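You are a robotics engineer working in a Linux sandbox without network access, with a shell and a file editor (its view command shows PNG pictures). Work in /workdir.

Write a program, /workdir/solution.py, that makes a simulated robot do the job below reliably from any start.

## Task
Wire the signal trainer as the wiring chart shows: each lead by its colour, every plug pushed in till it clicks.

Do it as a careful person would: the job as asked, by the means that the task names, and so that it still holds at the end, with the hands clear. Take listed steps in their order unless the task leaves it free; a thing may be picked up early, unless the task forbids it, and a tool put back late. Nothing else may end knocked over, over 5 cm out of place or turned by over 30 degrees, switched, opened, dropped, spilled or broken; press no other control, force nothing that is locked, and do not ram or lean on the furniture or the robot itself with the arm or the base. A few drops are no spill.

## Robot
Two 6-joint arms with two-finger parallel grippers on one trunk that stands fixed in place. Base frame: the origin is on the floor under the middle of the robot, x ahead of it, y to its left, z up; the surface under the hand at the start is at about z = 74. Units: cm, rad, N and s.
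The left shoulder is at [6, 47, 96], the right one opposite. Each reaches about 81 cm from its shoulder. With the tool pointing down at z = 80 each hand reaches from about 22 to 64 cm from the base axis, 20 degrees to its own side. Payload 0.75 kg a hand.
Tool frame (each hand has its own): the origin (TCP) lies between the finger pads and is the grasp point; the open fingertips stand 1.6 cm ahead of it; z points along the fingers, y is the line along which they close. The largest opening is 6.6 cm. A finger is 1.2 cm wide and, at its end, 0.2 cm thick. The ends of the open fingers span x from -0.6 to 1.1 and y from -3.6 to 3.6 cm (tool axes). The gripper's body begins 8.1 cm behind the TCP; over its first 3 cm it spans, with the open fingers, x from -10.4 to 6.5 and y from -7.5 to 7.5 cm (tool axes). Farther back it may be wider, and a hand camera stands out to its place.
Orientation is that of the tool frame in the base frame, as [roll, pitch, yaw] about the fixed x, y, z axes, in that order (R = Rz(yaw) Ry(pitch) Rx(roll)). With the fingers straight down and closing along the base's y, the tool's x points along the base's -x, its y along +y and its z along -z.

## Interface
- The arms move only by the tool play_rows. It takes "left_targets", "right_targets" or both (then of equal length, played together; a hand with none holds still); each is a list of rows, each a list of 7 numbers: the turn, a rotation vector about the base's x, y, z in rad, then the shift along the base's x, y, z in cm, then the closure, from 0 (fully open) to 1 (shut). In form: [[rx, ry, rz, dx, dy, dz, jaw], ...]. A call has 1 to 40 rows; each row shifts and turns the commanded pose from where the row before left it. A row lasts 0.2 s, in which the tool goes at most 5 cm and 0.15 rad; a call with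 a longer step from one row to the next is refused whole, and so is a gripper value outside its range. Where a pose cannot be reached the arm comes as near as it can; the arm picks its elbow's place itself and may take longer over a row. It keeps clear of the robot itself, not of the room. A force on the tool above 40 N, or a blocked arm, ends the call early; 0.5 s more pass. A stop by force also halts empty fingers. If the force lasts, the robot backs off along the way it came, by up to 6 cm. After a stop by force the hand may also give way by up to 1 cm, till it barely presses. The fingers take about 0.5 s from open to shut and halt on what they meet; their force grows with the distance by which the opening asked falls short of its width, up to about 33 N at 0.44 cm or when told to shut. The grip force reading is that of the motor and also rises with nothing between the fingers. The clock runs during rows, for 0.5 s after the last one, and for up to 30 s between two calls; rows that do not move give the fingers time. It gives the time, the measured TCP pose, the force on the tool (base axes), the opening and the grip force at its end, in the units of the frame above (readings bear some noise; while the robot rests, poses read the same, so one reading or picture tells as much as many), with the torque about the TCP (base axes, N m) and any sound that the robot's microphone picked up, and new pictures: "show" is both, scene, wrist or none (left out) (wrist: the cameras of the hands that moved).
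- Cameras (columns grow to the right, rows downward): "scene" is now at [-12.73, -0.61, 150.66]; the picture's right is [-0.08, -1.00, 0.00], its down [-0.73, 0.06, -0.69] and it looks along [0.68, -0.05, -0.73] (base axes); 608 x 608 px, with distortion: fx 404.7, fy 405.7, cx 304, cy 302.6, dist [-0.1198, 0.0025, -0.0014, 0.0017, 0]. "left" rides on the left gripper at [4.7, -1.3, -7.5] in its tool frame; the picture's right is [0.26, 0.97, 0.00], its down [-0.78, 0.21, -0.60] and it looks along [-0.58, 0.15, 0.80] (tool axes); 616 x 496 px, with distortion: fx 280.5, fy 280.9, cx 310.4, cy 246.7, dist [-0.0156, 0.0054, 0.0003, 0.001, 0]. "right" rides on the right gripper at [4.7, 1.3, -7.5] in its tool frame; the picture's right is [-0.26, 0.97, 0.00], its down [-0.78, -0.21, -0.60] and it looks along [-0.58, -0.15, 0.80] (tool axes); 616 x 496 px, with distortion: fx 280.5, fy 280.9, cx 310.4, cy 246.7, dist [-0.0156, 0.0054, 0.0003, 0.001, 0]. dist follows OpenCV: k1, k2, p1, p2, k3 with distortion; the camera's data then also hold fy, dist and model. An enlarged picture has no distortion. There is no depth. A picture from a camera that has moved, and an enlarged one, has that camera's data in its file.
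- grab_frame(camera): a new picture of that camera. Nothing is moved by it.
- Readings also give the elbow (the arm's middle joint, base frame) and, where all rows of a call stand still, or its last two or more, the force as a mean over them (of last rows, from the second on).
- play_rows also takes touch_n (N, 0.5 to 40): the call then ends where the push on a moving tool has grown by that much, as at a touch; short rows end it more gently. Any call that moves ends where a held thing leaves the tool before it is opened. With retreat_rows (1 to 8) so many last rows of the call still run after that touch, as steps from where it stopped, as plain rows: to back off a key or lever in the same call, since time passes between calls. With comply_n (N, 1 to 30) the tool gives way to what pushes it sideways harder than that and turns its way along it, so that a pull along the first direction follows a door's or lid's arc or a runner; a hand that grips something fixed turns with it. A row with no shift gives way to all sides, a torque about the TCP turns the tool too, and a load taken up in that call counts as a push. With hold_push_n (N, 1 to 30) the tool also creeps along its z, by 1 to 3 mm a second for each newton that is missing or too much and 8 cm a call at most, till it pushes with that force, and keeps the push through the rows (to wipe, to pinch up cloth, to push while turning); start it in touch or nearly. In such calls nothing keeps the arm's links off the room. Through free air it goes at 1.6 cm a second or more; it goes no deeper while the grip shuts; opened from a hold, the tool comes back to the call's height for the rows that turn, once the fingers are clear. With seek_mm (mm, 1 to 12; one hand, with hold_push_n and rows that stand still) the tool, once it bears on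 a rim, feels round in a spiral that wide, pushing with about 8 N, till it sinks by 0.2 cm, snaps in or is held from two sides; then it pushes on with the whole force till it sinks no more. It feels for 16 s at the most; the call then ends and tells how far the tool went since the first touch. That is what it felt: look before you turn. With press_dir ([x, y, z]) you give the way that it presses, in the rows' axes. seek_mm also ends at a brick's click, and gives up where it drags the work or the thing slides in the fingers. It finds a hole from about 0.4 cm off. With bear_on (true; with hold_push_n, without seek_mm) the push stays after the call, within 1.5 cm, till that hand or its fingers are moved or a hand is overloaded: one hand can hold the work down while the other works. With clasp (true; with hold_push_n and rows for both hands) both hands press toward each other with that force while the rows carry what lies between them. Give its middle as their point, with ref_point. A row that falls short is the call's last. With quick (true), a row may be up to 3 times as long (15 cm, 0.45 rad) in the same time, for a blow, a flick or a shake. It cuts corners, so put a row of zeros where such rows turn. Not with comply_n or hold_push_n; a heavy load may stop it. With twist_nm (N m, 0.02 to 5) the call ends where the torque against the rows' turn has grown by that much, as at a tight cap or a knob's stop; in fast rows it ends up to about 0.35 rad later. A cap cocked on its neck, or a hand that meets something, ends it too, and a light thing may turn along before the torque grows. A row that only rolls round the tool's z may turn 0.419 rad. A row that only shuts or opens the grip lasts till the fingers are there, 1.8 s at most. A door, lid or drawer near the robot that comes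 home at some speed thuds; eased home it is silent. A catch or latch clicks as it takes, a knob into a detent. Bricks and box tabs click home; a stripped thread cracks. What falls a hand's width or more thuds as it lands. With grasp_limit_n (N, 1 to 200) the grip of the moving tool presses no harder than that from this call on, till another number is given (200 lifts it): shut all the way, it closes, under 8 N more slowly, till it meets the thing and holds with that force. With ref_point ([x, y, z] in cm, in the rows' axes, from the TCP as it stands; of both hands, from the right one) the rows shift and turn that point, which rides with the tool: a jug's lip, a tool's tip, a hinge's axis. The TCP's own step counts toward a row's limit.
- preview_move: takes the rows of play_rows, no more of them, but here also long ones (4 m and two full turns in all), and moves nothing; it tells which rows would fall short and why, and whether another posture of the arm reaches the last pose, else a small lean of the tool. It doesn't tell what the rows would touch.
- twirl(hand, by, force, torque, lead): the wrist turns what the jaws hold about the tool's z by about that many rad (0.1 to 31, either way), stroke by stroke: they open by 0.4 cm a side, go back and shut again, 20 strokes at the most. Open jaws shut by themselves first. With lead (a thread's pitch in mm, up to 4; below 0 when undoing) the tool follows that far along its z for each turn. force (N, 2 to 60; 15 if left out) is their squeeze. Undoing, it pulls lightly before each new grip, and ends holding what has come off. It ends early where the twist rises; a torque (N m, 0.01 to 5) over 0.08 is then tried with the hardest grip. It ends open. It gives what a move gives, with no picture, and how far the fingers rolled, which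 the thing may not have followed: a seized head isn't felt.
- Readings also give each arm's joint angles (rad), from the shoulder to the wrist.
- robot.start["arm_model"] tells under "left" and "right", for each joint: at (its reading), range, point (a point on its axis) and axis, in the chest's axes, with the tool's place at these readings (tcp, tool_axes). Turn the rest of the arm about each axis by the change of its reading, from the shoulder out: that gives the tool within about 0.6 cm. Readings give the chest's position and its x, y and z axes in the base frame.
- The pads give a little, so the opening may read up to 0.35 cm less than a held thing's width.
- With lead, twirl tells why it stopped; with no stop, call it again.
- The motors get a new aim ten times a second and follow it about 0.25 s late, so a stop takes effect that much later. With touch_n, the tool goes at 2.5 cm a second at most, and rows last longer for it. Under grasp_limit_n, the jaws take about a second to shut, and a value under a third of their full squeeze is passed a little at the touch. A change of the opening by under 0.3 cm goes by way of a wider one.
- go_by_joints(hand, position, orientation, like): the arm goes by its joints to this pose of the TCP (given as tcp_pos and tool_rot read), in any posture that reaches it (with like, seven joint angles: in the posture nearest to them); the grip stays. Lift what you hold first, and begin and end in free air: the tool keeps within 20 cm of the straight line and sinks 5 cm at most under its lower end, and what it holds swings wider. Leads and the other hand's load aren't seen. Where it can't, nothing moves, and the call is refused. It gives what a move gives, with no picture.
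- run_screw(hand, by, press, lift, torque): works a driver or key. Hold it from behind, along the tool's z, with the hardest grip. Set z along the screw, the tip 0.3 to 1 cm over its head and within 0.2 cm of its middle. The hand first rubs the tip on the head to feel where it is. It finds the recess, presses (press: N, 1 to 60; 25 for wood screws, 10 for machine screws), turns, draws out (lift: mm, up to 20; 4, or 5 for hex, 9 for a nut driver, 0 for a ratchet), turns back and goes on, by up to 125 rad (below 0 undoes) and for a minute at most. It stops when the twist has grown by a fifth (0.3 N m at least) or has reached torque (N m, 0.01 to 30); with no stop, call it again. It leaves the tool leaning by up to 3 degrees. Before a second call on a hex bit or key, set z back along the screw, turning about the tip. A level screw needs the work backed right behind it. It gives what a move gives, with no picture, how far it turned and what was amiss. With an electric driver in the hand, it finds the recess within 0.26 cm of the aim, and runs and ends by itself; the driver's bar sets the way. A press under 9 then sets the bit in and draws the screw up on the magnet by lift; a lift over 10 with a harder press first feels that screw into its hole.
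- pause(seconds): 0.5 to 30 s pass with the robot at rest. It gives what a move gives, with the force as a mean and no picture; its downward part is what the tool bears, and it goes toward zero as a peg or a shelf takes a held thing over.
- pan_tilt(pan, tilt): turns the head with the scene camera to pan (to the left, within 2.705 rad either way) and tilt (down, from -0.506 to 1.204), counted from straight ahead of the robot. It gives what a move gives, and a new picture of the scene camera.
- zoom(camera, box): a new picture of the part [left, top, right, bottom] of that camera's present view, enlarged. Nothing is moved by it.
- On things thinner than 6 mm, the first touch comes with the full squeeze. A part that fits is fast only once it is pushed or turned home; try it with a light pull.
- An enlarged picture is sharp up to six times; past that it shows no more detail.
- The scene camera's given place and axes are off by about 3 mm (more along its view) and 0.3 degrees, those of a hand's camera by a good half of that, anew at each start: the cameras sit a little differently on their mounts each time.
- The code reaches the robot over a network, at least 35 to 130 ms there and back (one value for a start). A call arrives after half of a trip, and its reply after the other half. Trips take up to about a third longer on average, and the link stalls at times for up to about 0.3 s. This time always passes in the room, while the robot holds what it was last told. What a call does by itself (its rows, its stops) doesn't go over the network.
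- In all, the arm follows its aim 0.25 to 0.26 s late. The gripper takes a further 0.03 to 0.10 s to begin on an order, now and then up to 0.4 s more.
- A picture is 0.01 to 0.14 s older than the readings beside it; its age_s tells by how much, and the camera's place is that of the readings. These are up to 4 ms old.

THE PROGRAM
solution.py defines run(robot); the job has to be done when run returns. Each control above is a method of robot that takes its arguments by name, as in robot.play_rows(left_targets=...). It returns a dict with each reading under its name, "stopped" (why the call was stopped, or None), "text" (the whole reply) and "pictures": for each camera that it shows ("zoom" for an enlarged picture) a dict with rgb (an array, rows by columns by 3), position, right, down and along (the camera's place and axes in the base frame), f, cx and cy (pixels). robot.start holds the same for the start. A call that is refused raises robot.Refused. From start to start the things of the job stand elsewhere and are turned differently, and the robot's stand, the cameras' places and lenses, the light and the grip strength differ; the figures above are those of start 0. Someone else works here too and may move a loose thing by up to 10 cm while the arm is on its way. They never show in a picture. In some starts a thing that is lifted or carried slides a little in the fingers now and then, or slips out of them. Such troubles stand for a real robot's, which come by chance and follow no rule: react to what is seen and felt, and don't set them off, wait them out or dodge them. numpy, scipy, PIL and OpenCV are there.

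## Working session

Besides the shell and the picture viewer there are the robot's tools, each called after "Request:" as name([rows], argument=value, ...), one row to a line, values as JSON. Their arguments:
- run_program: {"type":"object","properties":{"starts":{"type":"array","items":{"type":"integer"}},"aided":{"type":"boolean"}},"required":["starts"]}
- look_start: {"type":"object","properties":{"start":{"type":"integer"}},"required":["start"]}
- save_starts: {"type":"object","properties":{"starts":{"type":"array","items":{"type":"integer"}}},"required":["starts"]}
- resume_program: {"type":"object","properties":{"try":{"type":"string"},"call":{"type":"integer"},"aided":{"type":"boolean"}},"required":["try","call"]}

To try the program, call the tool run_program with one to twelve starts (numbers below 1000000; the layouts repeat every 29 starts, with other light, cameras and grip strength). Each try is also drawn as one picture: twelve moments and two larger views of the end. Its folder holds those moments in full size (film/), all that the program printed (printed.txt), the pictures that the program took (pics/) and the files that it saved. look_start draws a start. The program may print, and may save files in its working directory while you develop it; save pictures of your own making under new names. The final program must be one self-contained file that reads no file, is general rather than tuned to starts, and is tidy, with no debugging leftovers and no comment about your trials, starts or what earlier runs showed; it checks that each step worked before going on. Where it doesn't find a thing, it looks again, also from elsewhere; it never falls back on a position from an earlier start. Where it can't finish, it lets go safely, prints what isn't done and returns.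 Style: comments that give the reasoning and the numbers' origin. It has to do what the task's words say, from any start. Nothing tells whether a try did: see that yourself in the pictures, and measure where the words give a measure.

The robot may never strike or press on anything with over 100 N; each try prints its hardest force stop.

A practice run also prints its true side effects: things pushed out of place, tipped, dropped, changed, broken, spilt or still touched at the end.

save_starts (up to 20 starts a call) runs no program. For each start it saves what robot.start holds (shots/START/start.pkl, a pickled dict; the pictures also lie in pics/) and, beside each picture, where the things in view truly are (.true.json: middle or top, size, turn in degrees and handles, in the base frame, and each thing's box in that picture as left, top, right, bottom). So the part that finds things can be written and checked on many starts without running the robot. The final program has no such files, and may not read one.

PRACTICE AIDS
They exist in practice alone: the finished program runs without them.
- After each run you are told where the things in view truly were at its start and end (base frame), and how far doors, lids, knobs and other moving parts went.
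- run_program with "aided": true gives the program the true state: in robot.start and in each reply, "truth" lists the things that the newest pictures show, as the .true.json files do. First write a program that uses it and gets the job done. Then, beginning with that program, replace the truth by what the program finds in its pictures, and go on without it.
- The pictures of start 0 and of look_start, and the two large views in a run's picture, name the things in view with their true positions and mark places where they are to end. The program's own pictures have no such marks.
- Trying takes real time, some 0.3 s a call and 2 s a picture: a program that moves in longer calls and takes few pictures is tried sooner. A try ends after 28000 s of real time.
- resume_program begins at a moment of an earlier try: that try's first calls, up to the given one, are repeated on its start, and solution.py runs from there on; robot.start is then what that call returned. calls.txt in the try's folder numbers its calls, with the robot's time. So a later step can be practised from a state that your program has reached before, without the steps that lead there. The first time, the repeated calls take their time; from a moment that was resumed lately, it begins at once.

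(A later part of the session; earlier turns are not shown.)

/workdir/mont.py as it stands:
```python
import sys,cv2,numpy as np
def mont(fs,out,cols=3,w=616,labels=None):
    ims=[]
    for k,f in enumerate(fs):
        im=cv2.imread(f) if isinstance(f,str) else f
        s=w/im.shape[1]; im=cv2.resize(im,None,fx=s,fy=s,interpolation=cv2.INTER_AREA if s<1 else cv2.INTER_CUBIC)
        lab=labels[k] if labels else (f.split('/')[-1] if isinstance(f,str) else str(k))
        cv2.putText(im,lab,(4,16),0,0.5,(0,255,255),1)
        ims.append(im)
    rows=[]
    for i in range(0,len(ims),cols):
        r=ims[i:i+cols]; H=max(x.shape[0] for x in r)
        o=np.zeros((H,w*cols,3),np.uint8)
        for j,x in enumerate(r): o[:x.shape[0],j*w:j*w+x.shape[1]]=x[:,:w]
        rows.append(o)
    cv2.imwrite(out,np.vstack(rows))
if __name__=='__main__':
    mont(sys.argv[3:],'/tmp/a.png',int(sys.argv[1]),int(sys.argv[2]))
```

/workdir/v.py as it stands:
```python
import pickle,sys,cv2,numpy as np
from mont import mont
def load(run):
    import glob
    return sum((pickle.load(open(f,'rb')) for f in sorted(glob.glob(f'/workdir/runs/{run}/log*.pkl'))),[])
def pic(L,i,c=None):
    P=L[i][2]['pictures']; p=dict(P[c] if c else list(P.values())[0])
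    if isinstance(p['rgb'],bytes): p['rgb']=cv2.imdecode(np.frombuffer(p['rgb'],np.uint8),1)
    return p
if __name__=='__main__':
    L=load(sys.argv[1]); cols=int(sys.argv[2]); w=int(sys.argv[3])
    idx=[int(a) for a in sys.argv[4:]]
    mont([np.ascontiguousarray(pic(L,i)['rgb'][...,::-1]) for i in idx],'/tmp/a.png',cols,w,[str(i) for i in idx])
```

```bash
cd /workdir && for s in 0 4; do echo == $s; grep -B7 "row [34]" runs/012_start$s/trace.txt | grep -v -e seated -e PLUGS | cut -c1-150 | head -32; done; grep -e PLAN -e SETBACK runs/012_start4/trace.txt | cut -c1-170
```

```text
== 0
[88]   travel left [ 30.  42. 100.] [-0.99]
[91] PLAN Direct blue [52.5  18.62 74.65] 70.0 left [1.   0.49 0.35 0.  ] cost 2.97 -3.18 1 -0.09
[91]   travel left [48.95 19.17 84.33] [-4.33]
[93]   seen 0.87 [-1.31 -1.14  0.    0.    0.    0.  ]
[93]   hover fit [53.2  16.95 74.39] [-0.2 -0.1 70.3] 0.89
[95]   refit [ 0.23  0.49  0.12 -1.76  2.35 -1.1 ] [-2.   2.3 69.1] 0.61
[99] SETBACK the left hand was stopped: stopped in row 3 (left hand): the force on the tool passed its limit at 40 N (the readings are from after the 
--
[252] PLAN Direct blue [52.38 18.12 74.65] 60.0 left [ 1.    0.49  0.17 -0.6 ] cost 1.78 -2.36 1 -0.09
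[252]   travel left [50.21 17.87 84.57] [-3.63]
[254]   seen 0.82 [-0.94 -1.12  0.    0.    0.    0.17]
[254]   hover fit [53.03 16.68 74.43] [-0.6 -0.1 64.9] 0.88
[256]   refit [ 0.13  0.43  0.15 -3.27  1.03  0.17] [-3.9  0.9 65.1] 0.86
[260] SETBACK the left hand was stopped: stopped in row 3 (left hand): the force on the tool passed its limit at 40 N (the readings are from after the
--
[363] PLAN Direct blue [52.38 19.62 74.65] 80.0 left [1.   0.49 0.35 0.  ] cost 2.33 0.19 1 -0.09
[363]   travel left [48.78 19.54 84.33] [-4.33]
[365]   seen 0.83 [-1.35 -1.    0.    0.    0.    0.  ]
[365]   hover fit [53.37 18.19 74.37] [-0.2 -0.1 75.6] 0.97
[367]   refit [ 0.13  0.44 -0.   -1.52  1.2  -0.74] [-1.7  1.1 74.8] 0.61
[371] SETBACK the left hand was stopped: stopped in row 3 (left hand): the force on the tool passed its limit at 40 N (the readings are from after the
--
[553] PLAN Relay blue [52.38 20.75 74.65] 70.0 left [ 0.    0.26  0.17 -2.2 ] cost 2.25 1.61 [42.95 16.83 74.65] 34.5 0.0
[553]   travel left [49.94 19.3  84.78] [-3.62]
[555]   seen 0.85 [-0.89 -0.85  0.    0.    0.    0.  ]
[555]   hover fit [52.98 19.79 74.55] [-0.8 -0.4 70.1] 0.9
[557]   refit [-0.09  0.35  0.1  -2.56  1.18 -0.2 ] [-3.4  0.8 69.9] 0.67
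[561] SETBACK the left hand was stopped: stopped in row 3 (left hand): the force on the tool passed its limit at 40 N (the readings are from after the
== 4
[11] PLAN Direct blue [49.25 38.12 74.65] 70.0 left [1.   0.49 0.   0.  ] cost 0.5 -4.96 5 0.26
[64] SETBACK the blue plug does not go in
[70] PLAN Direct green [52.75 32.25 74.65] 80.0 left [ 1.    0.49  0.35 -0.6 ] cost 2.34 -4.83 6 0.35
[78] SETBACK the fingers closed to 1.39 cm on the green plug
[83] PLAN Direct blue [ 51.62 -11.12  74.65] -40.0 right [ 1.    0.49 -0.17  0.  ] cost 2.67 -4.43 5 -0.52
[129] SETBACK the blue plug does not go in
[135] PLAN Direct green [52.88 32.12 74.65] 80.0 left [1.   0.49 0.35 0.  ] cost 3.01 -3.16 6 0.35
[143] SETBACK the left hand was stopped: stopped in row 1 (left hand): the force on the tool passed its limit at 40 N (the readings are from after the stop); the commande
[148] PLAN Direct black [ 28.12 -25.    74.65] -90.0 right [1.   0.49 0.   0.  ] cost 0.04 -1.65 9 0.09
[156] SETBACK the right hand was stopped: stopped in row 1 (right hand): the force on the tool passed its limit at 43 N (the readings are from after the stop); the comman
[161] PLAN Relay red [ 48.5  -25.5   74.65] -90.0 right [ 1.    0.49 -0.17  0.  ] cost 3.62 -0.79 [35.6   4.23 74.65] 34.6 0.0
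[177] PLAN Direct red [35.75  4.62 74.65] 40.0 left [1.   0.49 0.17 0.  ] cost 0.43 -1.71 4 0.09
[207] PLAN Direct black [ 28.12 -25.    74.65] -90.0 right [ 1.    0.49  0.   -0.6 ] cost 0.28 -0.41 9 0.09
[238] PLAN Relay red [43.88 17.62 74.65] 110.0 left [1. 0. 0. 0.] cost 1.52 0.39 [43.55 15.16 74.65] 34.6 0.0
[253] PLAN Direct blue [41.25  6.75 74.65] -20.0 left [1.   0.49 0.   0.  ] cost 0.75 -0.22 5 0.26
[309] SETBACK the blue plug does not go in
[315] PLAN Direct green [53.   31.75 74.65] 70.0 left [ 1.    0.49  0.35 -0.6 ] cost 3.27 0.09 6 0.35
[324] SETBACK the fingers closed to 1.45 cm on the green plug
[329] PLAN Relay red [45.   19.75 74.65] 90.0 left [0. 0. 0. 0.] cost 1.46 0.26 [43.54 17.66 74.65] 34.6 0.0
[345] PLAN Relay red [42.75 21.   74.65] 70.0 left [0. 0. 0. 0.] cost 1.47 0.41 [43.53 20.16 74.65] 34.6 0.0
[360] PLAN Direct blue [44.    1.75 74.65] 30.0 left [1.   0.49 0.17 0.  ] cost 2.78 0.14 5 0.26
[393] SETBACK the socket does not show where it should
[399] PLAN Relay red [44.75 22.   74.65] 80.0 left [0. 0. 0. 0.] cost 1.5 0.32 [43.53 20.16 74.65] 34.6 0.0
[414] PLAN Relay red [44.25 22.12 74.65] 60.0 left [0. 0. 0. 0.] cost 1.5 0.34 [43.53 20.16 74.65] 34.6 0.0
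[429] PLAN Direct blue [47.    3.62 74.65] 0.0 left [1.   0.49 0.   0.  ] cost 2.16 0.34 5 0.26
[474] SETBACK the blue plug does not go in
[480] PLAN Relay red [44.   22.75 74.65] 80.0 left [0. 0. 0. 0.] cost 1.52 0.38 [43.53 20.16 74.65] 34.6 0.0
[495] PLAN Relay red [44.5  23.   74.65] 70.0 left [0. 0. 0. 0.] cost 1.53 0.36 [43.53 20.16 74.65] 34.6 0.0
[511] PLAN Relay red [44.25 23.88 74.65] 70.0 left [0. 0. 0. 0.] cost 1.55 0.4 [43.53 20.16 74.65] 34.6 0.0
[526] PLAN Direct green [52.75 32.75 74.65] 80.0 left [1.   0.49 0.35 0.  ] cost 2.52 0.36 6 0.35
[535] SETBACK the fingers closed to 1.46 cm on the green plug
[540] PLAN Relay red [44.   22.38 74.65] 60.0 left [0. 0. 0. 0.] cost 1.5 0.36 [43.53 20.16 74.65] 34.6 0.0
[555] PLAN Relay red [43.88 22.75 74.65] 60.0 left [0. 0. 0. 0.] cost 1.52 0.38 [43.53 20.16 74.65] 34.6 0.0
[570] PLAN Relay red [43.88 22.75 74.65] 60.0 left [0. 0. 0. 0.] cost 1.52 0.38 [43.53 20.16 74.65] 34.6 0.0
[585] PLAN Relay red [43.5  22.62 74.65] 60.0 left [0. 0. 0. 0.] cost 1.51 0.4 [43.53 20.16 74.65] 34.6 0.0
[601] PLAN Direct blue [47.5   4.62 74.65] 10.0 left [ 1.    0.49  0.17 -0.6 ] cost 1.46 -3.39 5 0.26
[646] SETBACK the blue plug does not go in
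```

```bash
cd /workdir && python3 - <<'E'
from v import *
A=load('012_start0'); B=load('012_start4')
ims=[(A,93),(A,95),(A,254),(A,555),(B,72),(B,137),(B,568),(B,599)]
print([(L[i][0]) for L,i in ims])
mont([np.ascontiguousarray(pic(L,i)['rgb'][...,::-1]) for L,i in ims],'/tmp/a.png',4,480,[str(i) for L,i in ims])
E
python3 t9.py 012_start0 92 100; python3 t9.py 012_start4 136 143
```

```text
['grab_frame', 'zoom', 'grab_frame', 'grab_frame', 'grab_frame', 'grab_frame', 'play_rows', 'play_rows']
92 l 11 cmd [ 18.47 -22.95 -18.18] got [ 18.12 -22.79 -18.26] lead mrad [ -6.   -2.8 -12.1] went [ -573.2 -1024.5   623.6] rot [  4. -35. -16.] [-7.8, 7.6, 1.9] 
94 l 5 cmd [ 3.28 -1.97 -4.75] got [ 2.96 -2.02 -4.8 ] lead mrad [-0.5 -9.1  2.6] went [   9.4 -189.9  181.1] rot [ -0. -39.  -6.] [-10.6, 9.3, 5.4] 
96 l 3 cmd [ 0.07  0.33 -2.03] got [-0.1  -0.72 -1.47] lead mrad [ 17.  -12.8 -10.4] went [ -3.2  -5.  -43.6] rot [  7. -26.   6.] [-2.5, -2.0, 7.2] 
97 l 1 cmd [ 0.64  1.04 -0.24] got [ 0.03  0.04 -0.15] lead mrad [ 39.3 -15.6  -6.2] went [ 1.3 -0.8 -4.6] rot [ 10. -20.  26.] [-5.3, -3.2, 9.3] 
98 l 1 cmd [ 0.43  0.73 -0.09] got [-0.01  0.06 -0.12] lead mrad [ 53.  -17.6  -1.5] went [ 2.5 -1.  -0.1] rot [ 14. -20.  41.] [-6.2, 0.3, 6.6] 
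99 l 3 cmd [ 1.05  0.25 -0.73] got [ 0.02  0.01 -0.27] lead mrad [ 69.8 -34.5  13.3] went [ -1.1 -19.1  29.7] rot [  8. -30.  20.] [-0.4, -3.2, 3.2] stopped in row 3 (left hand): the force on the tool passed its limit at 40 N (the readings are from after the stop); the commanded pose is now the measured one
100 l 1 cmd [0. 0. 0.] got [ 0.01 -0.01 -0.05] lead mrad [ 68.9 -34.   13.2] went [ 1.  -0.5  0.1] rot [  9. -33.  23.] [-0.6, -2.1, 1.3] 
136 l 10 cmd [ 18.96  -9.89 -17.9 ] got [ 18.38  -9.44 -17.85] lead mrad [ 29.2 -88.8  90.4] went [-343.  -848.6  309.9] rot [ 52. -42. -30.] [-6.8, 4.8, 2.0] 
138 l 5 cmd [ 3.2   1.44 -4.99] got [ 3.28  1.33 -5.19] lead mrad [ 28.8 -83.  102.3] went [  63.  -150.9   50.6] rot [ 43. -45. -18.] [-5.4, 3.9, 3.6] 
140 l 3 cmd [ 0.42 -0.88 -1.53] got [ 0.37 -0.61 -1.49] lead mrad [ 25.3 -86.5 111. ] went [-15.9 -53.4  28.9] rot [ 46. -43. -30.] [-13.8, 6.2, 12.0] 
141 l 3 cmd [ 0.61  0.23 -1.07] got [ 0.11 -0.38 -0.73] lead mrad [ 42.8 -97.5 122.8] went [ -7.3 -25.6  18.6] rot [ 46. -40. -33.] [-22.4, 6.4, 19.5] 
143 l 1 cmd [ 0.47  0.57 -0.13] got [-0.02  0.    0.03] lead mrad [  61.5 -101.3  128.3] went [-0.9 -1.   3.5] rot [ 37. -38. -36.] [-4.5, 0.7, 2.9] stopped in row 1 (left hand): the force on the tool passed its limit at 40 N (the readings are from after the stop); the commanded pose is now the measured oneTraceback (most recent call last):
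  File "<stdin>", line 5, in <module>
  File "/workdir/v.py", line 7, in pic
    P=L[i][2]['pictures']; p=dict(P[c] if c else list(P.values())[0])
                                                 ~~~~~~~~~~~~~~~~^^^
IndexError: list index out of range
```

```bash
cd /workdir && python3 - <<'E'
from v import *
A=load('012_start0'); B=load('012_start4')
ims=[(A,93),(A,95),(A,254),(A,555),(B,72),(B,137),(B,572),(B,570)]
print([(L[i][0]) for L,i in ims])
mont([np.ascontiguousarray(pic(L,i)['rgb'][...,::-1]) for L,i in ims],'/tmp/a.png',4,480,[str(i) for L,i in ims])
for L,i in ((A,93),(B,137)):
    for t in L[i][2]['truth']:
        if 'plug' not in t['name'] and 'lead' not in t['name']: print(t['name'],t.get('centre',t.get('top')),t.get('size'),t.get('yaw'))
E
```

```text
['grab_frame', 'zoom', 'grab_frame', 'grab_frame', 'grab_frame', 'grab_frame', 'grab_frame', 'zoom']
flat card box lid flap [40.5, 37.2, 74.1] None None
flat card box lid flap [40.5, 47.2, 74.1] None None
```

View /tmp/a.png

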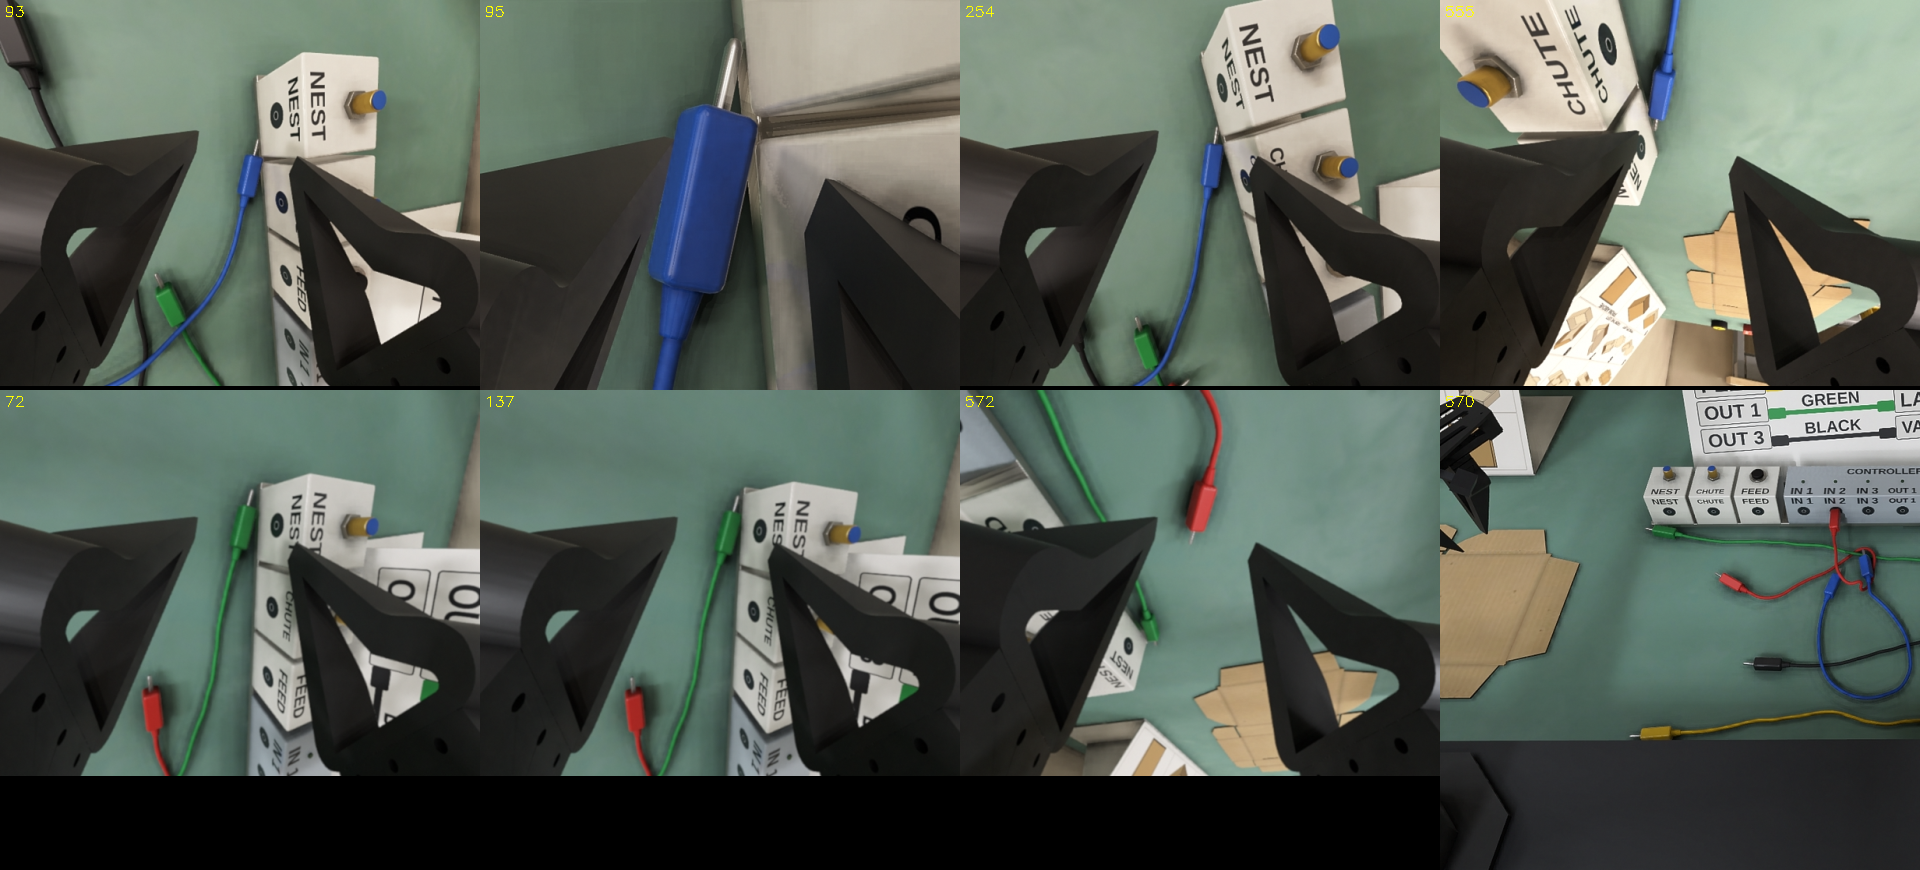

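```bash
cd /workdir && cat > t21.py <<'E'
from v import *
import sys
L=load(sys.argv[1]); name=sys.argv[2]+' plug'; last=None
for i,(n,k,r) in enumerate(L):
    T=[t['centre'] for t in r.get('truth',[]) if t['name']==name]
    if T and (last is None or len(T)!=len(last) or np.abs(np.array(T)-last).max()>float(sys.argv[3])):
        print(i,n,T); last=np.array(T)
E
python3 t21.py 012_start16 yellow 1.5 | tail -22; grep -e PLAN -e SETB -e HEARD runs/012_start16/trace.txt | cut -c1-130 | sed -n 18,60p;  python3 t21.py 012_start0 yellow 1.5 | tail -12
```

```text
0 start [[26.5, -2.1, 74.6], [28.0, -46.0, 74.6]]
588 play_rows [[26.5, -2.4, 74.6], [28.6, -46.2, 77.8]]
589 play_rows [[25.7, 5.6, 74.6], [47.4, -0.4, 81.7]]
591 play_rows [[24.0, 6.8, 74.6], [49.2, -0.7, 77.3]]
598 play_rows [[22.2, 7.8, 74.6], [50.9, -0.9, 77.4]]
625 play_rows [[19.7, 9.4, 74.7], [42.4, -1.0, 75.6]]
626 play_rows [[21.6, -1.7, 46.6], [34.9, 0.3, 74.8]]
627 play_rows [[12.9, 8.4, 46.1], [33.0, 0.5, 75.0]]
628 play_rows [[15.0, 2.5, 44.7], [33.0, 0.4, 75.0]]
631 play_rows [[16.0, 0.9, 44.5], [33.0, 0.4, 75.0]]
641 play_rows [[16.1, 0.4, 44.6], [32.9, 2.5, 75.1]]
682 play_rows [[16.4, 0.4, 47.0], [35.6, 2.3, 76.3]]
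687 play_rows [[16.6, 0.4, 45.5], [33.8, 2.7, 74.9]]
703 play_rows [[16.5, 0.7, 46.5], [35.0, 1.8, 76.6]]
730 play_rows [[16.4, 0.9, 44.5], [32.9, 1.0, 75.0]]
731 play_rows [[16.1, 1.0, 36.4], [24.6, 0.6, 74.9]]
732 play_rows [[21.1, 3.5, 5.3], [16.6, 3.2, 5.3]]
744 play_rows [[24.6, 12.7, 0.6], [16.5, 3.2, 5.3]]
[181] PLAN Direct red [ 33.5  -35.25  74.65] -90.0 right [1.   0.49 0.   0.  ] cost 0.35 -1.66 4 -0.17
[243] SETBACK the red plug does not go in
[249] PLAN Direct red [44.   -5.   74.65] 40.0 right [1.   0.49 0.17 0.  ] cost 0.78 -1.86 4 -0.17
[310] SETBACK the red plug does not go in
[316] PLAN Direct green [ 52.25 -20.88  74.65] -70.0 right [ 1.    0.49 -0.17 -0.6 ] cost 3.66 -1.47 10 0.26
[329] SETBACK the hand's camera does not find the socket
[335] PLAN Direct blue [44.88 -1.5  74.65] -40.0 left [1.   0.49 0.   0.  ] cost 0.64 -3.05 1 0.0
[350] SETBACK the socket does not show where it should
[356] PLAN Relay green [47.75 -1.25 74.65] 60.0 right [0.   0.49 0.   0.  ] cost 1.77 -2.59 [ 43.07 -17.69  74.65] -34.3 0.0
[371] PLAN Direct green [ 42.75 -16.38  74.65] -30.0 right [1.   0.49 0.   0.  ] cost 0.21 -2.35 6 0.09
[386] SETBACK the socket does not show where it should
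[392] PLAN Direct red [32.12  7.62 74.65] 90.0 left [1.   0.49 0.17 0.  ] cost 0.86 -1.07 0 -0.09
[407] SETBACK the socket does not show where it should
[413] PLAN Direct red [48.62 -4.5  74.65] -30.0 right [ 1.    0.49 -0.17  0.  ] cost 1.28 -4.64 4 -0.17
[427] SETBACK the socket does not show where it should
[433] PLAN Direct red [43.12 19.38 74.65] 60.0 left [1.   0.49 0.   0.  ] cost 0.06 -2.52 0 -0.09
[448] SETBACK the socket does not show where it should
[454] PLAN Direct red [43.   20.   74.65] 30.0 left [ 1.    0.49  0.   -0.6 ] cost 0.3 -1.28 0 -0.09
[500] SETBACK the red plug does not go in
[506] PLAN Direct black [ 41.75 -37.38  74.65] -70.0 right [1.   0.49 0.17 0.  ] cost 0.88 -0.63 9 0.26
[520] SETBACK the socket does not show where it should
[526] PLAN Direct green [ 44.25 -15.38  74.65] -20.0 right [1.   0.49 0.17 0.  ] cost 0.51 -1.15 6 0.09
[579] PLAN Direct yellow [ 27.75 -46.5   74.65] -90.0 right [1.   0.49 0.17 0.  ] cost 1.21 -0.46 3 -0.26
[624] SETBACK the yellow plug does not go in
[630] PLAN Direct red [43.88 19.38 74.65] 40.0 left [1.   0.49 0.17 0.  ] cost 0.35 -0.28 0 -0.09
[671] PLAN Direct red [40.25 -8.75 74.65] -40.0 right [1.   0.49 0.   0.  ] cost 0.55 -2.87 4 -0.17
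[686] SETBACK the socket does not show where it should
[692] PLAN Direct red [43.62 -7.12 74.65] -20.0 right [ 1.    0.49 -0.17  0.  ] cost 0.59 -1.03 4 -0.17
[732] HEARD thud, thud, thud, thud
[754] SETBACK the red plug does not go in
[760] PLAN Direct red [47.   -7.5  74.65] -30.0 right [ 1.    0.49 -0.17 -0.6 ] cost 0.97 -3.85 4 -0.17
[774] SETBACK the socket does not show where it should
0 start [[22.6, 22.8, 74.6], [27.0, -21.0, 74.6]]
385 play_rows [[22.5, 22.8, 74.6], [27.6, -20.7, 77.6]]
386 play_rows [[22.4, 25.4, 74.6], [47.4, 4.4, 81.8]]
388 play_rows [[22.3, 25.5, 74.6], [49.1, 4.5, 77.3]]
395 play_rows [[22.1, 25.7, 74.6], [50.8, 4.2, 77.5]]
399 play_rows [[21.9, 25.8, 74.6], [52.4, 4.3, 77.6]]
465 play_rows [[16.2, -6.9, 70.0], [52.5, 4.3, 77.6]]
481 play_rows [[16.8, -9.7, 73.1], [52.5, 4.3, 77.6]]
622 play_rows [[17.6, -11.4, 74.4], [52.5, 4.2, 77.6]]
```

```bash
cd /workdir && python3 - <<'E'
import json,glob,numpy as np
for s in range(29):
    f=glob.glob(f'shots/{s}/pics/*scene*.true.json')[0]
    T=json.load(open(f)); T=T if isinstance(T,list) else T.get('things',T)
    P=sorted([(t['centre'][0],t['centre'][1],t['name'][:3]) for t in T if t['name'].endswith('plug')])
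    print(s,len(P),'front',[(p[0],p[1]) for p in P[:2]],'back',[(p[0],p[1]) for p in P[-2:]],'ymax',max(p[1] for p in P),min(p[1] for p in P))
E
```

```text
0 10 front [(22.6, 22.8), (27.0, -21.0)] back [(45.0, 9.6), (52.3, 15.7)] ymax 28.5 -33.8
1 10 front [(23.5, -24.3), (27.6, 19.5)] back [(50.6, 14.6), (51.6, -29.3)] ymax 32.1 -29.3
2 10 front [(22.8, 16.0), (30.1, -11.8)] back [(48.1, -30.1), (49.1, -15.3)] ymax 32.1 -30.1
3 10 front [(22.7, 31.9), (25.3, -12.0)] back [(50.6, -9.2), (53.6, 34.7)] ymax 34.7 -25.6
4 10 front [(22.4, 28.6), (25.9, -15.2)] back [(49.2, 39.0), (52.8, 33.1)] ymax 39.0 -25.1
5 10 front [(26.6, 13.8), (30.8, -11.6)] back [(47.4, -13.5), (50.4, 33.7)] ymax 33.7 -29.9
6 10 front [(23.8, 11.9), (27.8, -19.2)] back [(49.4, 16.1), (49.4, 30.9)] ymax 33.5 -30.7
7 10 front [(23.5, 34.1), (25.1, -9.8)] back [(45.5, 13.4), (46.7, -30.6)] ymax 34.1 -30.6
8 10 front [(26.2, 37.8), (27.7, 22.8)] back [(50.0, -19.1), (50.5, 24.9)] ymax 37.8 -21.0
9 10 front [(28.9, -17.4), (31.9, -25.4)] back [(49.6, 37.8), (50.9, -24.1)] ymax 37.8 -25.4
10 10 front [(24.9, -16.9), (26.8, 27.1)] back [(46.1, 31.1), (49.5, -12.7)] ymax 33.2 -27.6
11 10 front [(22.6, -24.4), (24.4, 19.5)] back [(53.0, -21.6), (53.0, 35.2)] ymax 35.2 -24.4
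12 10 front [(25.6, -32.7), (29.8, 11.1)] back [(52.2, -9.2), (52.7, -19.7)] ymax 32.7 -32.7
13 10 front [(21.9, 16.0), (23.1, -28.0)] back [(51.6, -9.5), (51.6, 34.5)] ymax 34.5 -29.7
14 10 front [(23.3, -11.1), (24.3, 32.8)] back [(49.6, -11.6), (49.7, 32.4)] ymax 32.8 -29.2
15 10 front [(26.0, 21.8), (27.4, -6.4)] back [(49.7, -17.6), (51.4, 34.0)] ymax 35.4 -21.4
16 10 front [(26.5, -2.1), (28.0, -46.0)] back [(51.0, -41.1), (52.5, -20.6)] ymax 21.7 -46.0
17 10 front [(25.1, -25.8), (26.6, 18.2)] back [(51.8, 31.9), (52.4, -12.1)] ymax 33.2 -25.8
18 10 front [(22.7, 26.2), (26.4, -17.6)] back [(47.2, -22.9), (53.1, 20.7)] ymax 39.1 -26.1
19 10 front [(26.5, 17.7), (27.5, -26.3)] back [(52.2, 29.4), (52.4, -14.6)] ymax 33.2 -28.1
20 10 front [(27.5, 20.7), (30.1, 34.5)] back [(50.0, -14.2), (52.0, 29.9)] ymax 40.2 -22.5
21 10 front [(26.2, 26.2), (26.3, -17.8)] back [(46.9, 23.2), (52.9, -20.4)] ymax 32.9 -31.1
22 10 front [(27.6, 9.5), (32.1, -16.4)] back [(43.6, -19.1), (44.3, 24.9)] ymax 27.6 -35.3
23 10 front [(23.2, -27.0), (26.3, 16.9)] back [(51.1, -14.1), (51.5, 29.9)] ymax 32.6 -29.7
24 10 front [(22.8, -26.8), (31.6, 16.3)] back [(47.7, 26.7), (50.4, -17.2)] ymax 26.7 -31.9
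25 10 front [(29.9, 25.8), (32.2, -18.1)] back [(52.1, 13.1), (52.9, 35.1)] ymax 35.1 -30.1
26 10 front [(26.1, 22.0), (28.0, -14.9)] back [(46.8, -35.3), (53.0, 28.0)] ymax 28.6 -35.3
27 10 front [(24.2, 20.1), (26.7, -23.8)] back [(48.4, 25.1), (50.7, 16.5)] ymax 35.1 -26.7
28 10 front [(23.7, -37.7), (27.6, 6.1)] back [(49.1, 11.3), (50.4, -28.7)] ymax 16.4 -41.1
```

```bash
cd /workdir && awk -F'[][]' '$2>=440 && $2<=485' runs/012_start0/trace.txt | grep -v seated | cut -c1-210; python3 - <<'E'
from v import *
A=load('012_start0')
idx=[i for i in range(430,486) if A[i][0]=='zoom' and A[i][1]['camera']=='scene']; print(idx)
mont([np.ascontiguousarray(pic(A,i)['rgb'][...,::-1]) for i in idx],'/tmp/a.png',2,800,[str(i) for i in idx])
E
```

```text
[440]   refit [-0.02 -0.   -0.01 -0.44 -0.18 -0.11] [-20.   -1.8   0.5] 0.5
[441]   disc [-0.05 -0.06  0.07] 0.99 tip [-1.7   0.58 -0.23] [-20.   -0.6   0.1]
[443]   disc [ 0.03  0.02 -0.06] 0.97 tip [-0.78 -0.11  0.5 ] [-20.6  -0.7   0.1]
[445]   disc [-0.    0.02  0.  ] 0.98 tip [-0.6   0.05  0.05] [-19.7  -0.1  -0.3]
[447]   disc [ 0.05  0.01 -0.01] 0.87 tip [-0.35 -0.07 -0.  ] [-20.2   0.3   0.1]
[448]   enter [ 0.08 -0.02 -0.01] [-14.1, 15.5, 6.8]
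[449]   enter [ 0.12 -0.08 -0.05] [-18.5, 19.4, 9.9]
[450] SETBACK the red plug does not go in
[453]   travel left [ 30.  42. 100.] [-4.26]
[456] PLUGS red:0.43(45 0 -40),0.37(36 -2 20),0.35(26 -1 140) blue:0.85(52 20 80),0.40(51 -5 10) yellow:0.46(54 -53 -100),0.38(52 -42 -10) green:0.82(45 7 100),0.35(45 -22 -90) black:0.73(38 10 80),0.30(46 -58 
[456] PLAN Relay black [37.62  9.62 74.65] 80.0 right [0.   0.49 0.17 0.  ] cost 2.61 1.85 [ 39.03 -13.68  74.65] -34.2 0.0
[456]   travel right [35.82  9.71 84.82] [-2.53]
[458]   seen 0.7 [-0.8  -0.52  0.    0.    0.   -0.17]
[458]   hover fit [38.3   9.26 73.86] [-0.7  0.  75.4] 0.77
[460]   refit [0.09 0.07 0.37 0.87 0.04 0.33] [ 0.2  0.1 75.8] 0.61
[463]   gripped 1.19
[464]   travel right [ 38.84 -13.55  78.32] [-2.31]
[468]   travel right [ 30. -42. 100.] [-5.72]
[471] PLUGS red:0.83(44 -4 0),0.44(32 -7 -140),0.39(28 -14 -90) blue:0.91(52 20 70),0.37(48 10 60) yellow:0.47(54 -53 -100),0.38(52 -42 -10) green:0.82(45 7 100),0.33(45 -23 -90) black:0.62(38 -11 -40),0.27(46 
[471] PLAN Direct black [ 37.88 -11.38  74.65] -40.0 right [1.   0.49 0.   0.  ] cost 2.47 -0.8 8 0.09
[471]   travel right [ 37.33 -10.92  84.49] [-6.25]
[473]   seen 0.76 [1.18 0.34 0.   0.   0.   0.  ]
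[473]   hover fit [ 38.86 -11.73  74.61] [  1.1   0.5 -36.4] 0.98
[475]   refit [-0.16 -0.06  0.19  1.98  3.46  0.26] [  3.1   3.9 -36. ] 0.86
[478]   refit [-0.02 -0.04  0.06  3.77  1.14 -0.47] [  6.9   5.1 -36.4] 0.75
[478]   grasp miss [-0.06  0.03 -0.02]
[479]   gripped 1.2
[480]   travel right [ 47.29 -18.59  84.1 ] [-3.8]
[482]   socket [ 0.46 -0.35  0.24 -0.   -0.66 -2.43]
[484]   refit [-0.    0.11  0.14  1.59  0.39 -0.72] [-3.6 -0.1 -3.1] 0.48
[485]   disc [-0.01  0.04  0.18] 0.94 tip [-2.14 -0.34 -0.08] [-3.6  0.4 -0.7]
[455, 456, 470, 471]
```

View /tmp/a.png

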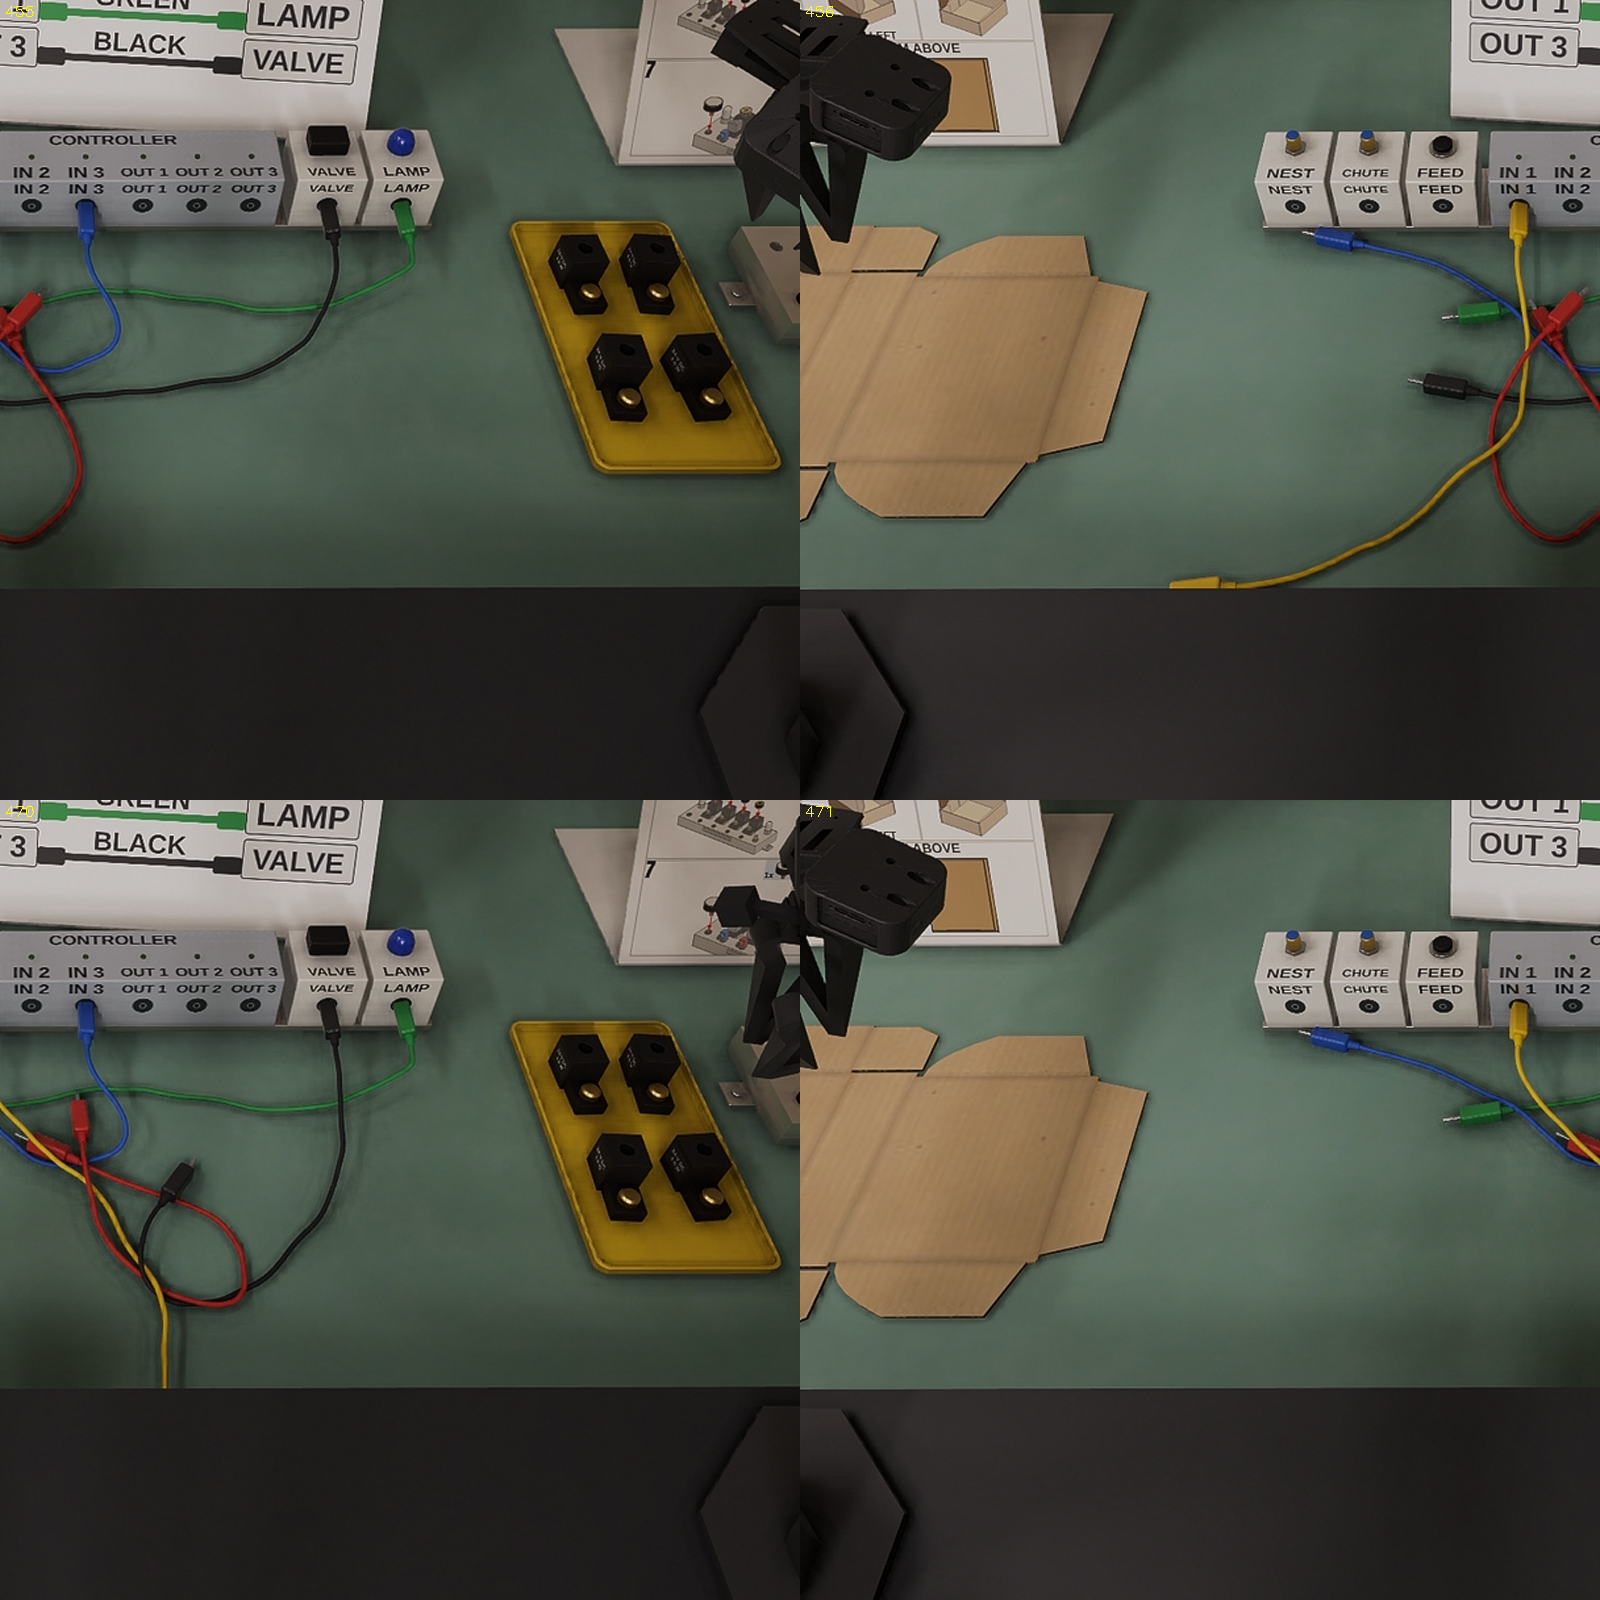

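```bash
cd /workdir && awk -F'[][]' '$2>=122 && $2<=133' runs/012_start2/trace.txt | grep -v seated | cut -c1-170; python3 t9.py 012_start2 125 132 | cut -c1-200; grep -h -e "hover fit" -e "grasp miss" -e "PLAN" runs/012_start2/trace.txt | cut -c1-75 | head -50; python3 v.py 012_start2 3 600 124 126 130
```

```text
[122] PLUGS red:0.92(39 -27 -80),0.85(34 16 90),0.34(38 -20 110) blue:0.96(46 29 80),0.91(45 -3 -10),0.38(43 12 -100) yellow:0.95(31 -27 -80),0.90(22 16 100),0.46(52 -49 
[122] PLAN Direct blue [46.   29.38 74.65] 80.0 left [1.   0.49 0.   0.  ] cost 0.19 -6.57 1 -0.17
[122]   travel left [45.88 28.68 84.49] [-5.47]
[124]   seen 0.9 [-0.22 -0.17  0.    0.    0.    0.  ]
[124]   hover fit [46.27 29.2  73.25] [-0.2  0.1 79.1] 0.92
[126]   refit [ 0.21 -0.18  0.34  1.99  2.21  0.11] [ 1.8  2.4 79.3] 0.91
[130]   refit [ 0.06 -0.11  0.01  0.03  0.98 -0.23] [ 1.9  3.4 79.1] 0.83
[130]   grasp miss [ 0.06 -0.02 -0.87]
[132] SETBACK the left hand was stopped: stopped in row 1 (left hand): the force on the tool passed its limit at 40 N (the readings are from after the stop); the commande
125 l 5 cmd [ 0.38  0.4  -6.56] got [ 0.48  0.04 -6.42] lead mrad [-4.7 -8.9 -2.3] went [   2.9 -135.7   -2.3] rot [  5. -28.  -7.] [-0.9, -0.5, 3.7] 
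127 l 3 cmd [ 0.82 -0.18 -1.33] got [ 0.68 -0.04 -1.49] lead mrad [-3.4 -7.9  5.7] went [ 24.7 -36.6  28.3] rot [ -1. -29.  -4.] [-9.1, 6.2, 3.0] 
128 l 1 cmd [-0.61  0.38 -0.28] got [-0.18  0.13 -0.14] lead mrad [-2.7 -5.4 -6.9] went [ 0.5 -1.6 -3.8] rot [  3. -17.   0.] [1.9, -1.6, 3.3] 
129 l 3 cmd [-0.14 -0.02 -1.13] got [ 0.04  0.   -0.03] lead mrad [ -3.2 -29.7  -3.6] went [ 0.1 -0.5 -0.3] rot [  2. -11.   4.] [-2.4, 0.0, 20.2] 
131 l 1 cmd [-0.    0.03 -0.92] got [ 0.02 -0.01 -0.01] lead mrad [  4.7 -44.7  -5.2] went [ 0.4 -0.4  0.8] rot [-16.  -3.   5.] [-11.3, 4.0, 35.3] 
132 l 1 cmd [0. 0. 0.] got [-0.04 -0.05  0.04] lead mrad [  5.7 -44.8  -6.7] went [-1.   0.1  1.6] rot [-16.  -5.   5.] [-1.3, -0.3, 1.0] stopped in row 1 (left hand): the force on the tool passed its
[25] PLAN Direct green [ 47.25 -30.12  74.65] -80.0 right [1.   0.49 0.   0
[27]   hover fit [ 47.55 -28.7   73.19] [  1.   -0.4 -77.6] 1.0
[32]   grasp miss [-0.15  0.05 -0.41]
[56] PLAN Direct blue [ 48.12 -15.25  74.65] -90.0 right [ 1.    0.49 -0.35
[58]   hover fit [ 48.24 -13.75  73.63] [  0.   -0.  -83.3] 1.0
[63]   grasp miss [ 0.13  0.1  -0.33]
[70] PLAN Direct blue [ 48.12 -15.25  74.65] -90.0 right [ 1.    0.49 -0.35
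[72]   hover fit [ 48.38 -13.7   73.61] [ -0.1  -0.2 -82.9] 0.98
[77]   grasp miss [ 0.21 -0.03 -0.34]
[122] PLAN Direct blue [46.   29.38 74.65] 80.0 left [1.   0.49 0.   0.  ] 
[124]   hover fit [46.27 29.2  73.25] [-0.2  0.1 79.1] 0.92
[130]   grasp miss [ 0.06 -0.02 -0.87]
[137] PLAN Direct blue [46.12 29.38 74.65] 80.0 left [ 1.    0.49  0.   -0.
[139]   hover fit [46.37 29.19 73.37] [ 0.3  0.3 79.1] 0.97
[144]   grasp miss [-0.05 -0.06 -0.82]
[150] PLAN Direct blue [46.12 29.38 74.65] 80.0 left [1.   0.49 0.17 0.  ] 
[152]   hover fit [46.44 29.2  73.26] [-0.4  0.2 79.5] 1.0
[157]   grasp miss [ 0.09 -0.04 -0.88]
[163] PLAN Direct blue [46.12 29.38 74.65] 80.0 left [ 1.    0.49  0.17 -0.
[165]   hover fit [46.49 29.2  73.2 ] [-0.3  0.1 79.5] 1.0
[170]   grasp miss [-0.04 -0.01 -0.82]
[176] PLAN Direct blue [46.12 29.38 74.65] 80.0 left [1.   0.49 0.35 0.  ] 
[178]   hover fit [46.58 29.26 73.24] [-0.2  0.3 79.5] 1.0
[183]   grasp miss [ 0.09 -0.25 -0.83]
[189] PLAN Direct blue [45.5  -3.   74.65] -10.0 right [ 1.    0.49 -0.17  
[191]   hover fit [45.21 -1.52 74.66] [ 0.7 -0.1 -6. ] 1.0
[196]   grasp miss [-0.07 -0.14  0.12]
[202] PLAN Direct black [ 29.25 -12.    74.65] -100.0 right [1.   0.49 0.  
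[204]   hover fit [ 29.04 -10.13  73.77] [  0.9   0.1 -94.2] 0.79
[209]   grasp miss [ 0.08  0.1  -0.53]
[216] PLAN Direct red [ 39.38 -27.38  74.65] -80.0 right [1.   0.49 0.   0.
[218]   hover fit [ 39.26 -25.8   73.96] [  0.1  -0.  -80.5] 0.97
[223]   grasp miss [ 0.12  0.03 -0.29]
[276] PLAN Direct red [42.75  4.12 74.65] 30.0 left [1.   0.49 0.17 0.  ] c
[278]   hover fit [42.95  3.94 73.74] [-0.3  0.4 23.8] 0.98
[283]   grasp miss [-0.13 -0.04 -0.74]
[290] PLAN Direct red [42.88  3.75 74.65] 30.0 left [ 1.    0.49  0.17 -0.6
[292]   hover fit [43.16  3.54 73.71] [-0.1  0.3 23.5] 0.98
[297]   grasp miss [ 0.03  0.08 -0.71]
[304] PLAN Direct blue [46.12 29.5  74.65] 80.0 left [ 1.    0.49  0.35 -0.
[306]   hover fit [46.59 29.32 73.15] [-0.1  0.3 78.7] 1.0
[311]   grasp miss [ 0.06 -0.19 -0.81]
[317] PLAN Direct black [ 29.   -11.75  74.65] -90.0 right [ 1.    0.49 -0.
[319]   hover fit [28.46 -9.93 73.59] [  0.4   0.1 -87.8] 0.9
[324]   grasp miss [ 0.01  0.17 -0.5 ]
[349] PLAN Direct blue [46.38 -4.25 74.65] -20.0 right [1.   0.49 0.   0.  
[351]   hover fit [46.17 -2.82 74.98] [ -1.9  -0.2 -11.2] 1.0
[356]   grasp miss [-0.01 -0.01  0.11]
[362] PLAN Direct blue [46.38 -4.25 74.65] -20.0 right [ 1.    0.49 -0.17 -
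[364]   hover fit [46.3  -2.47 73.86] [  2.   -0.1 -11.1] 0.98
```

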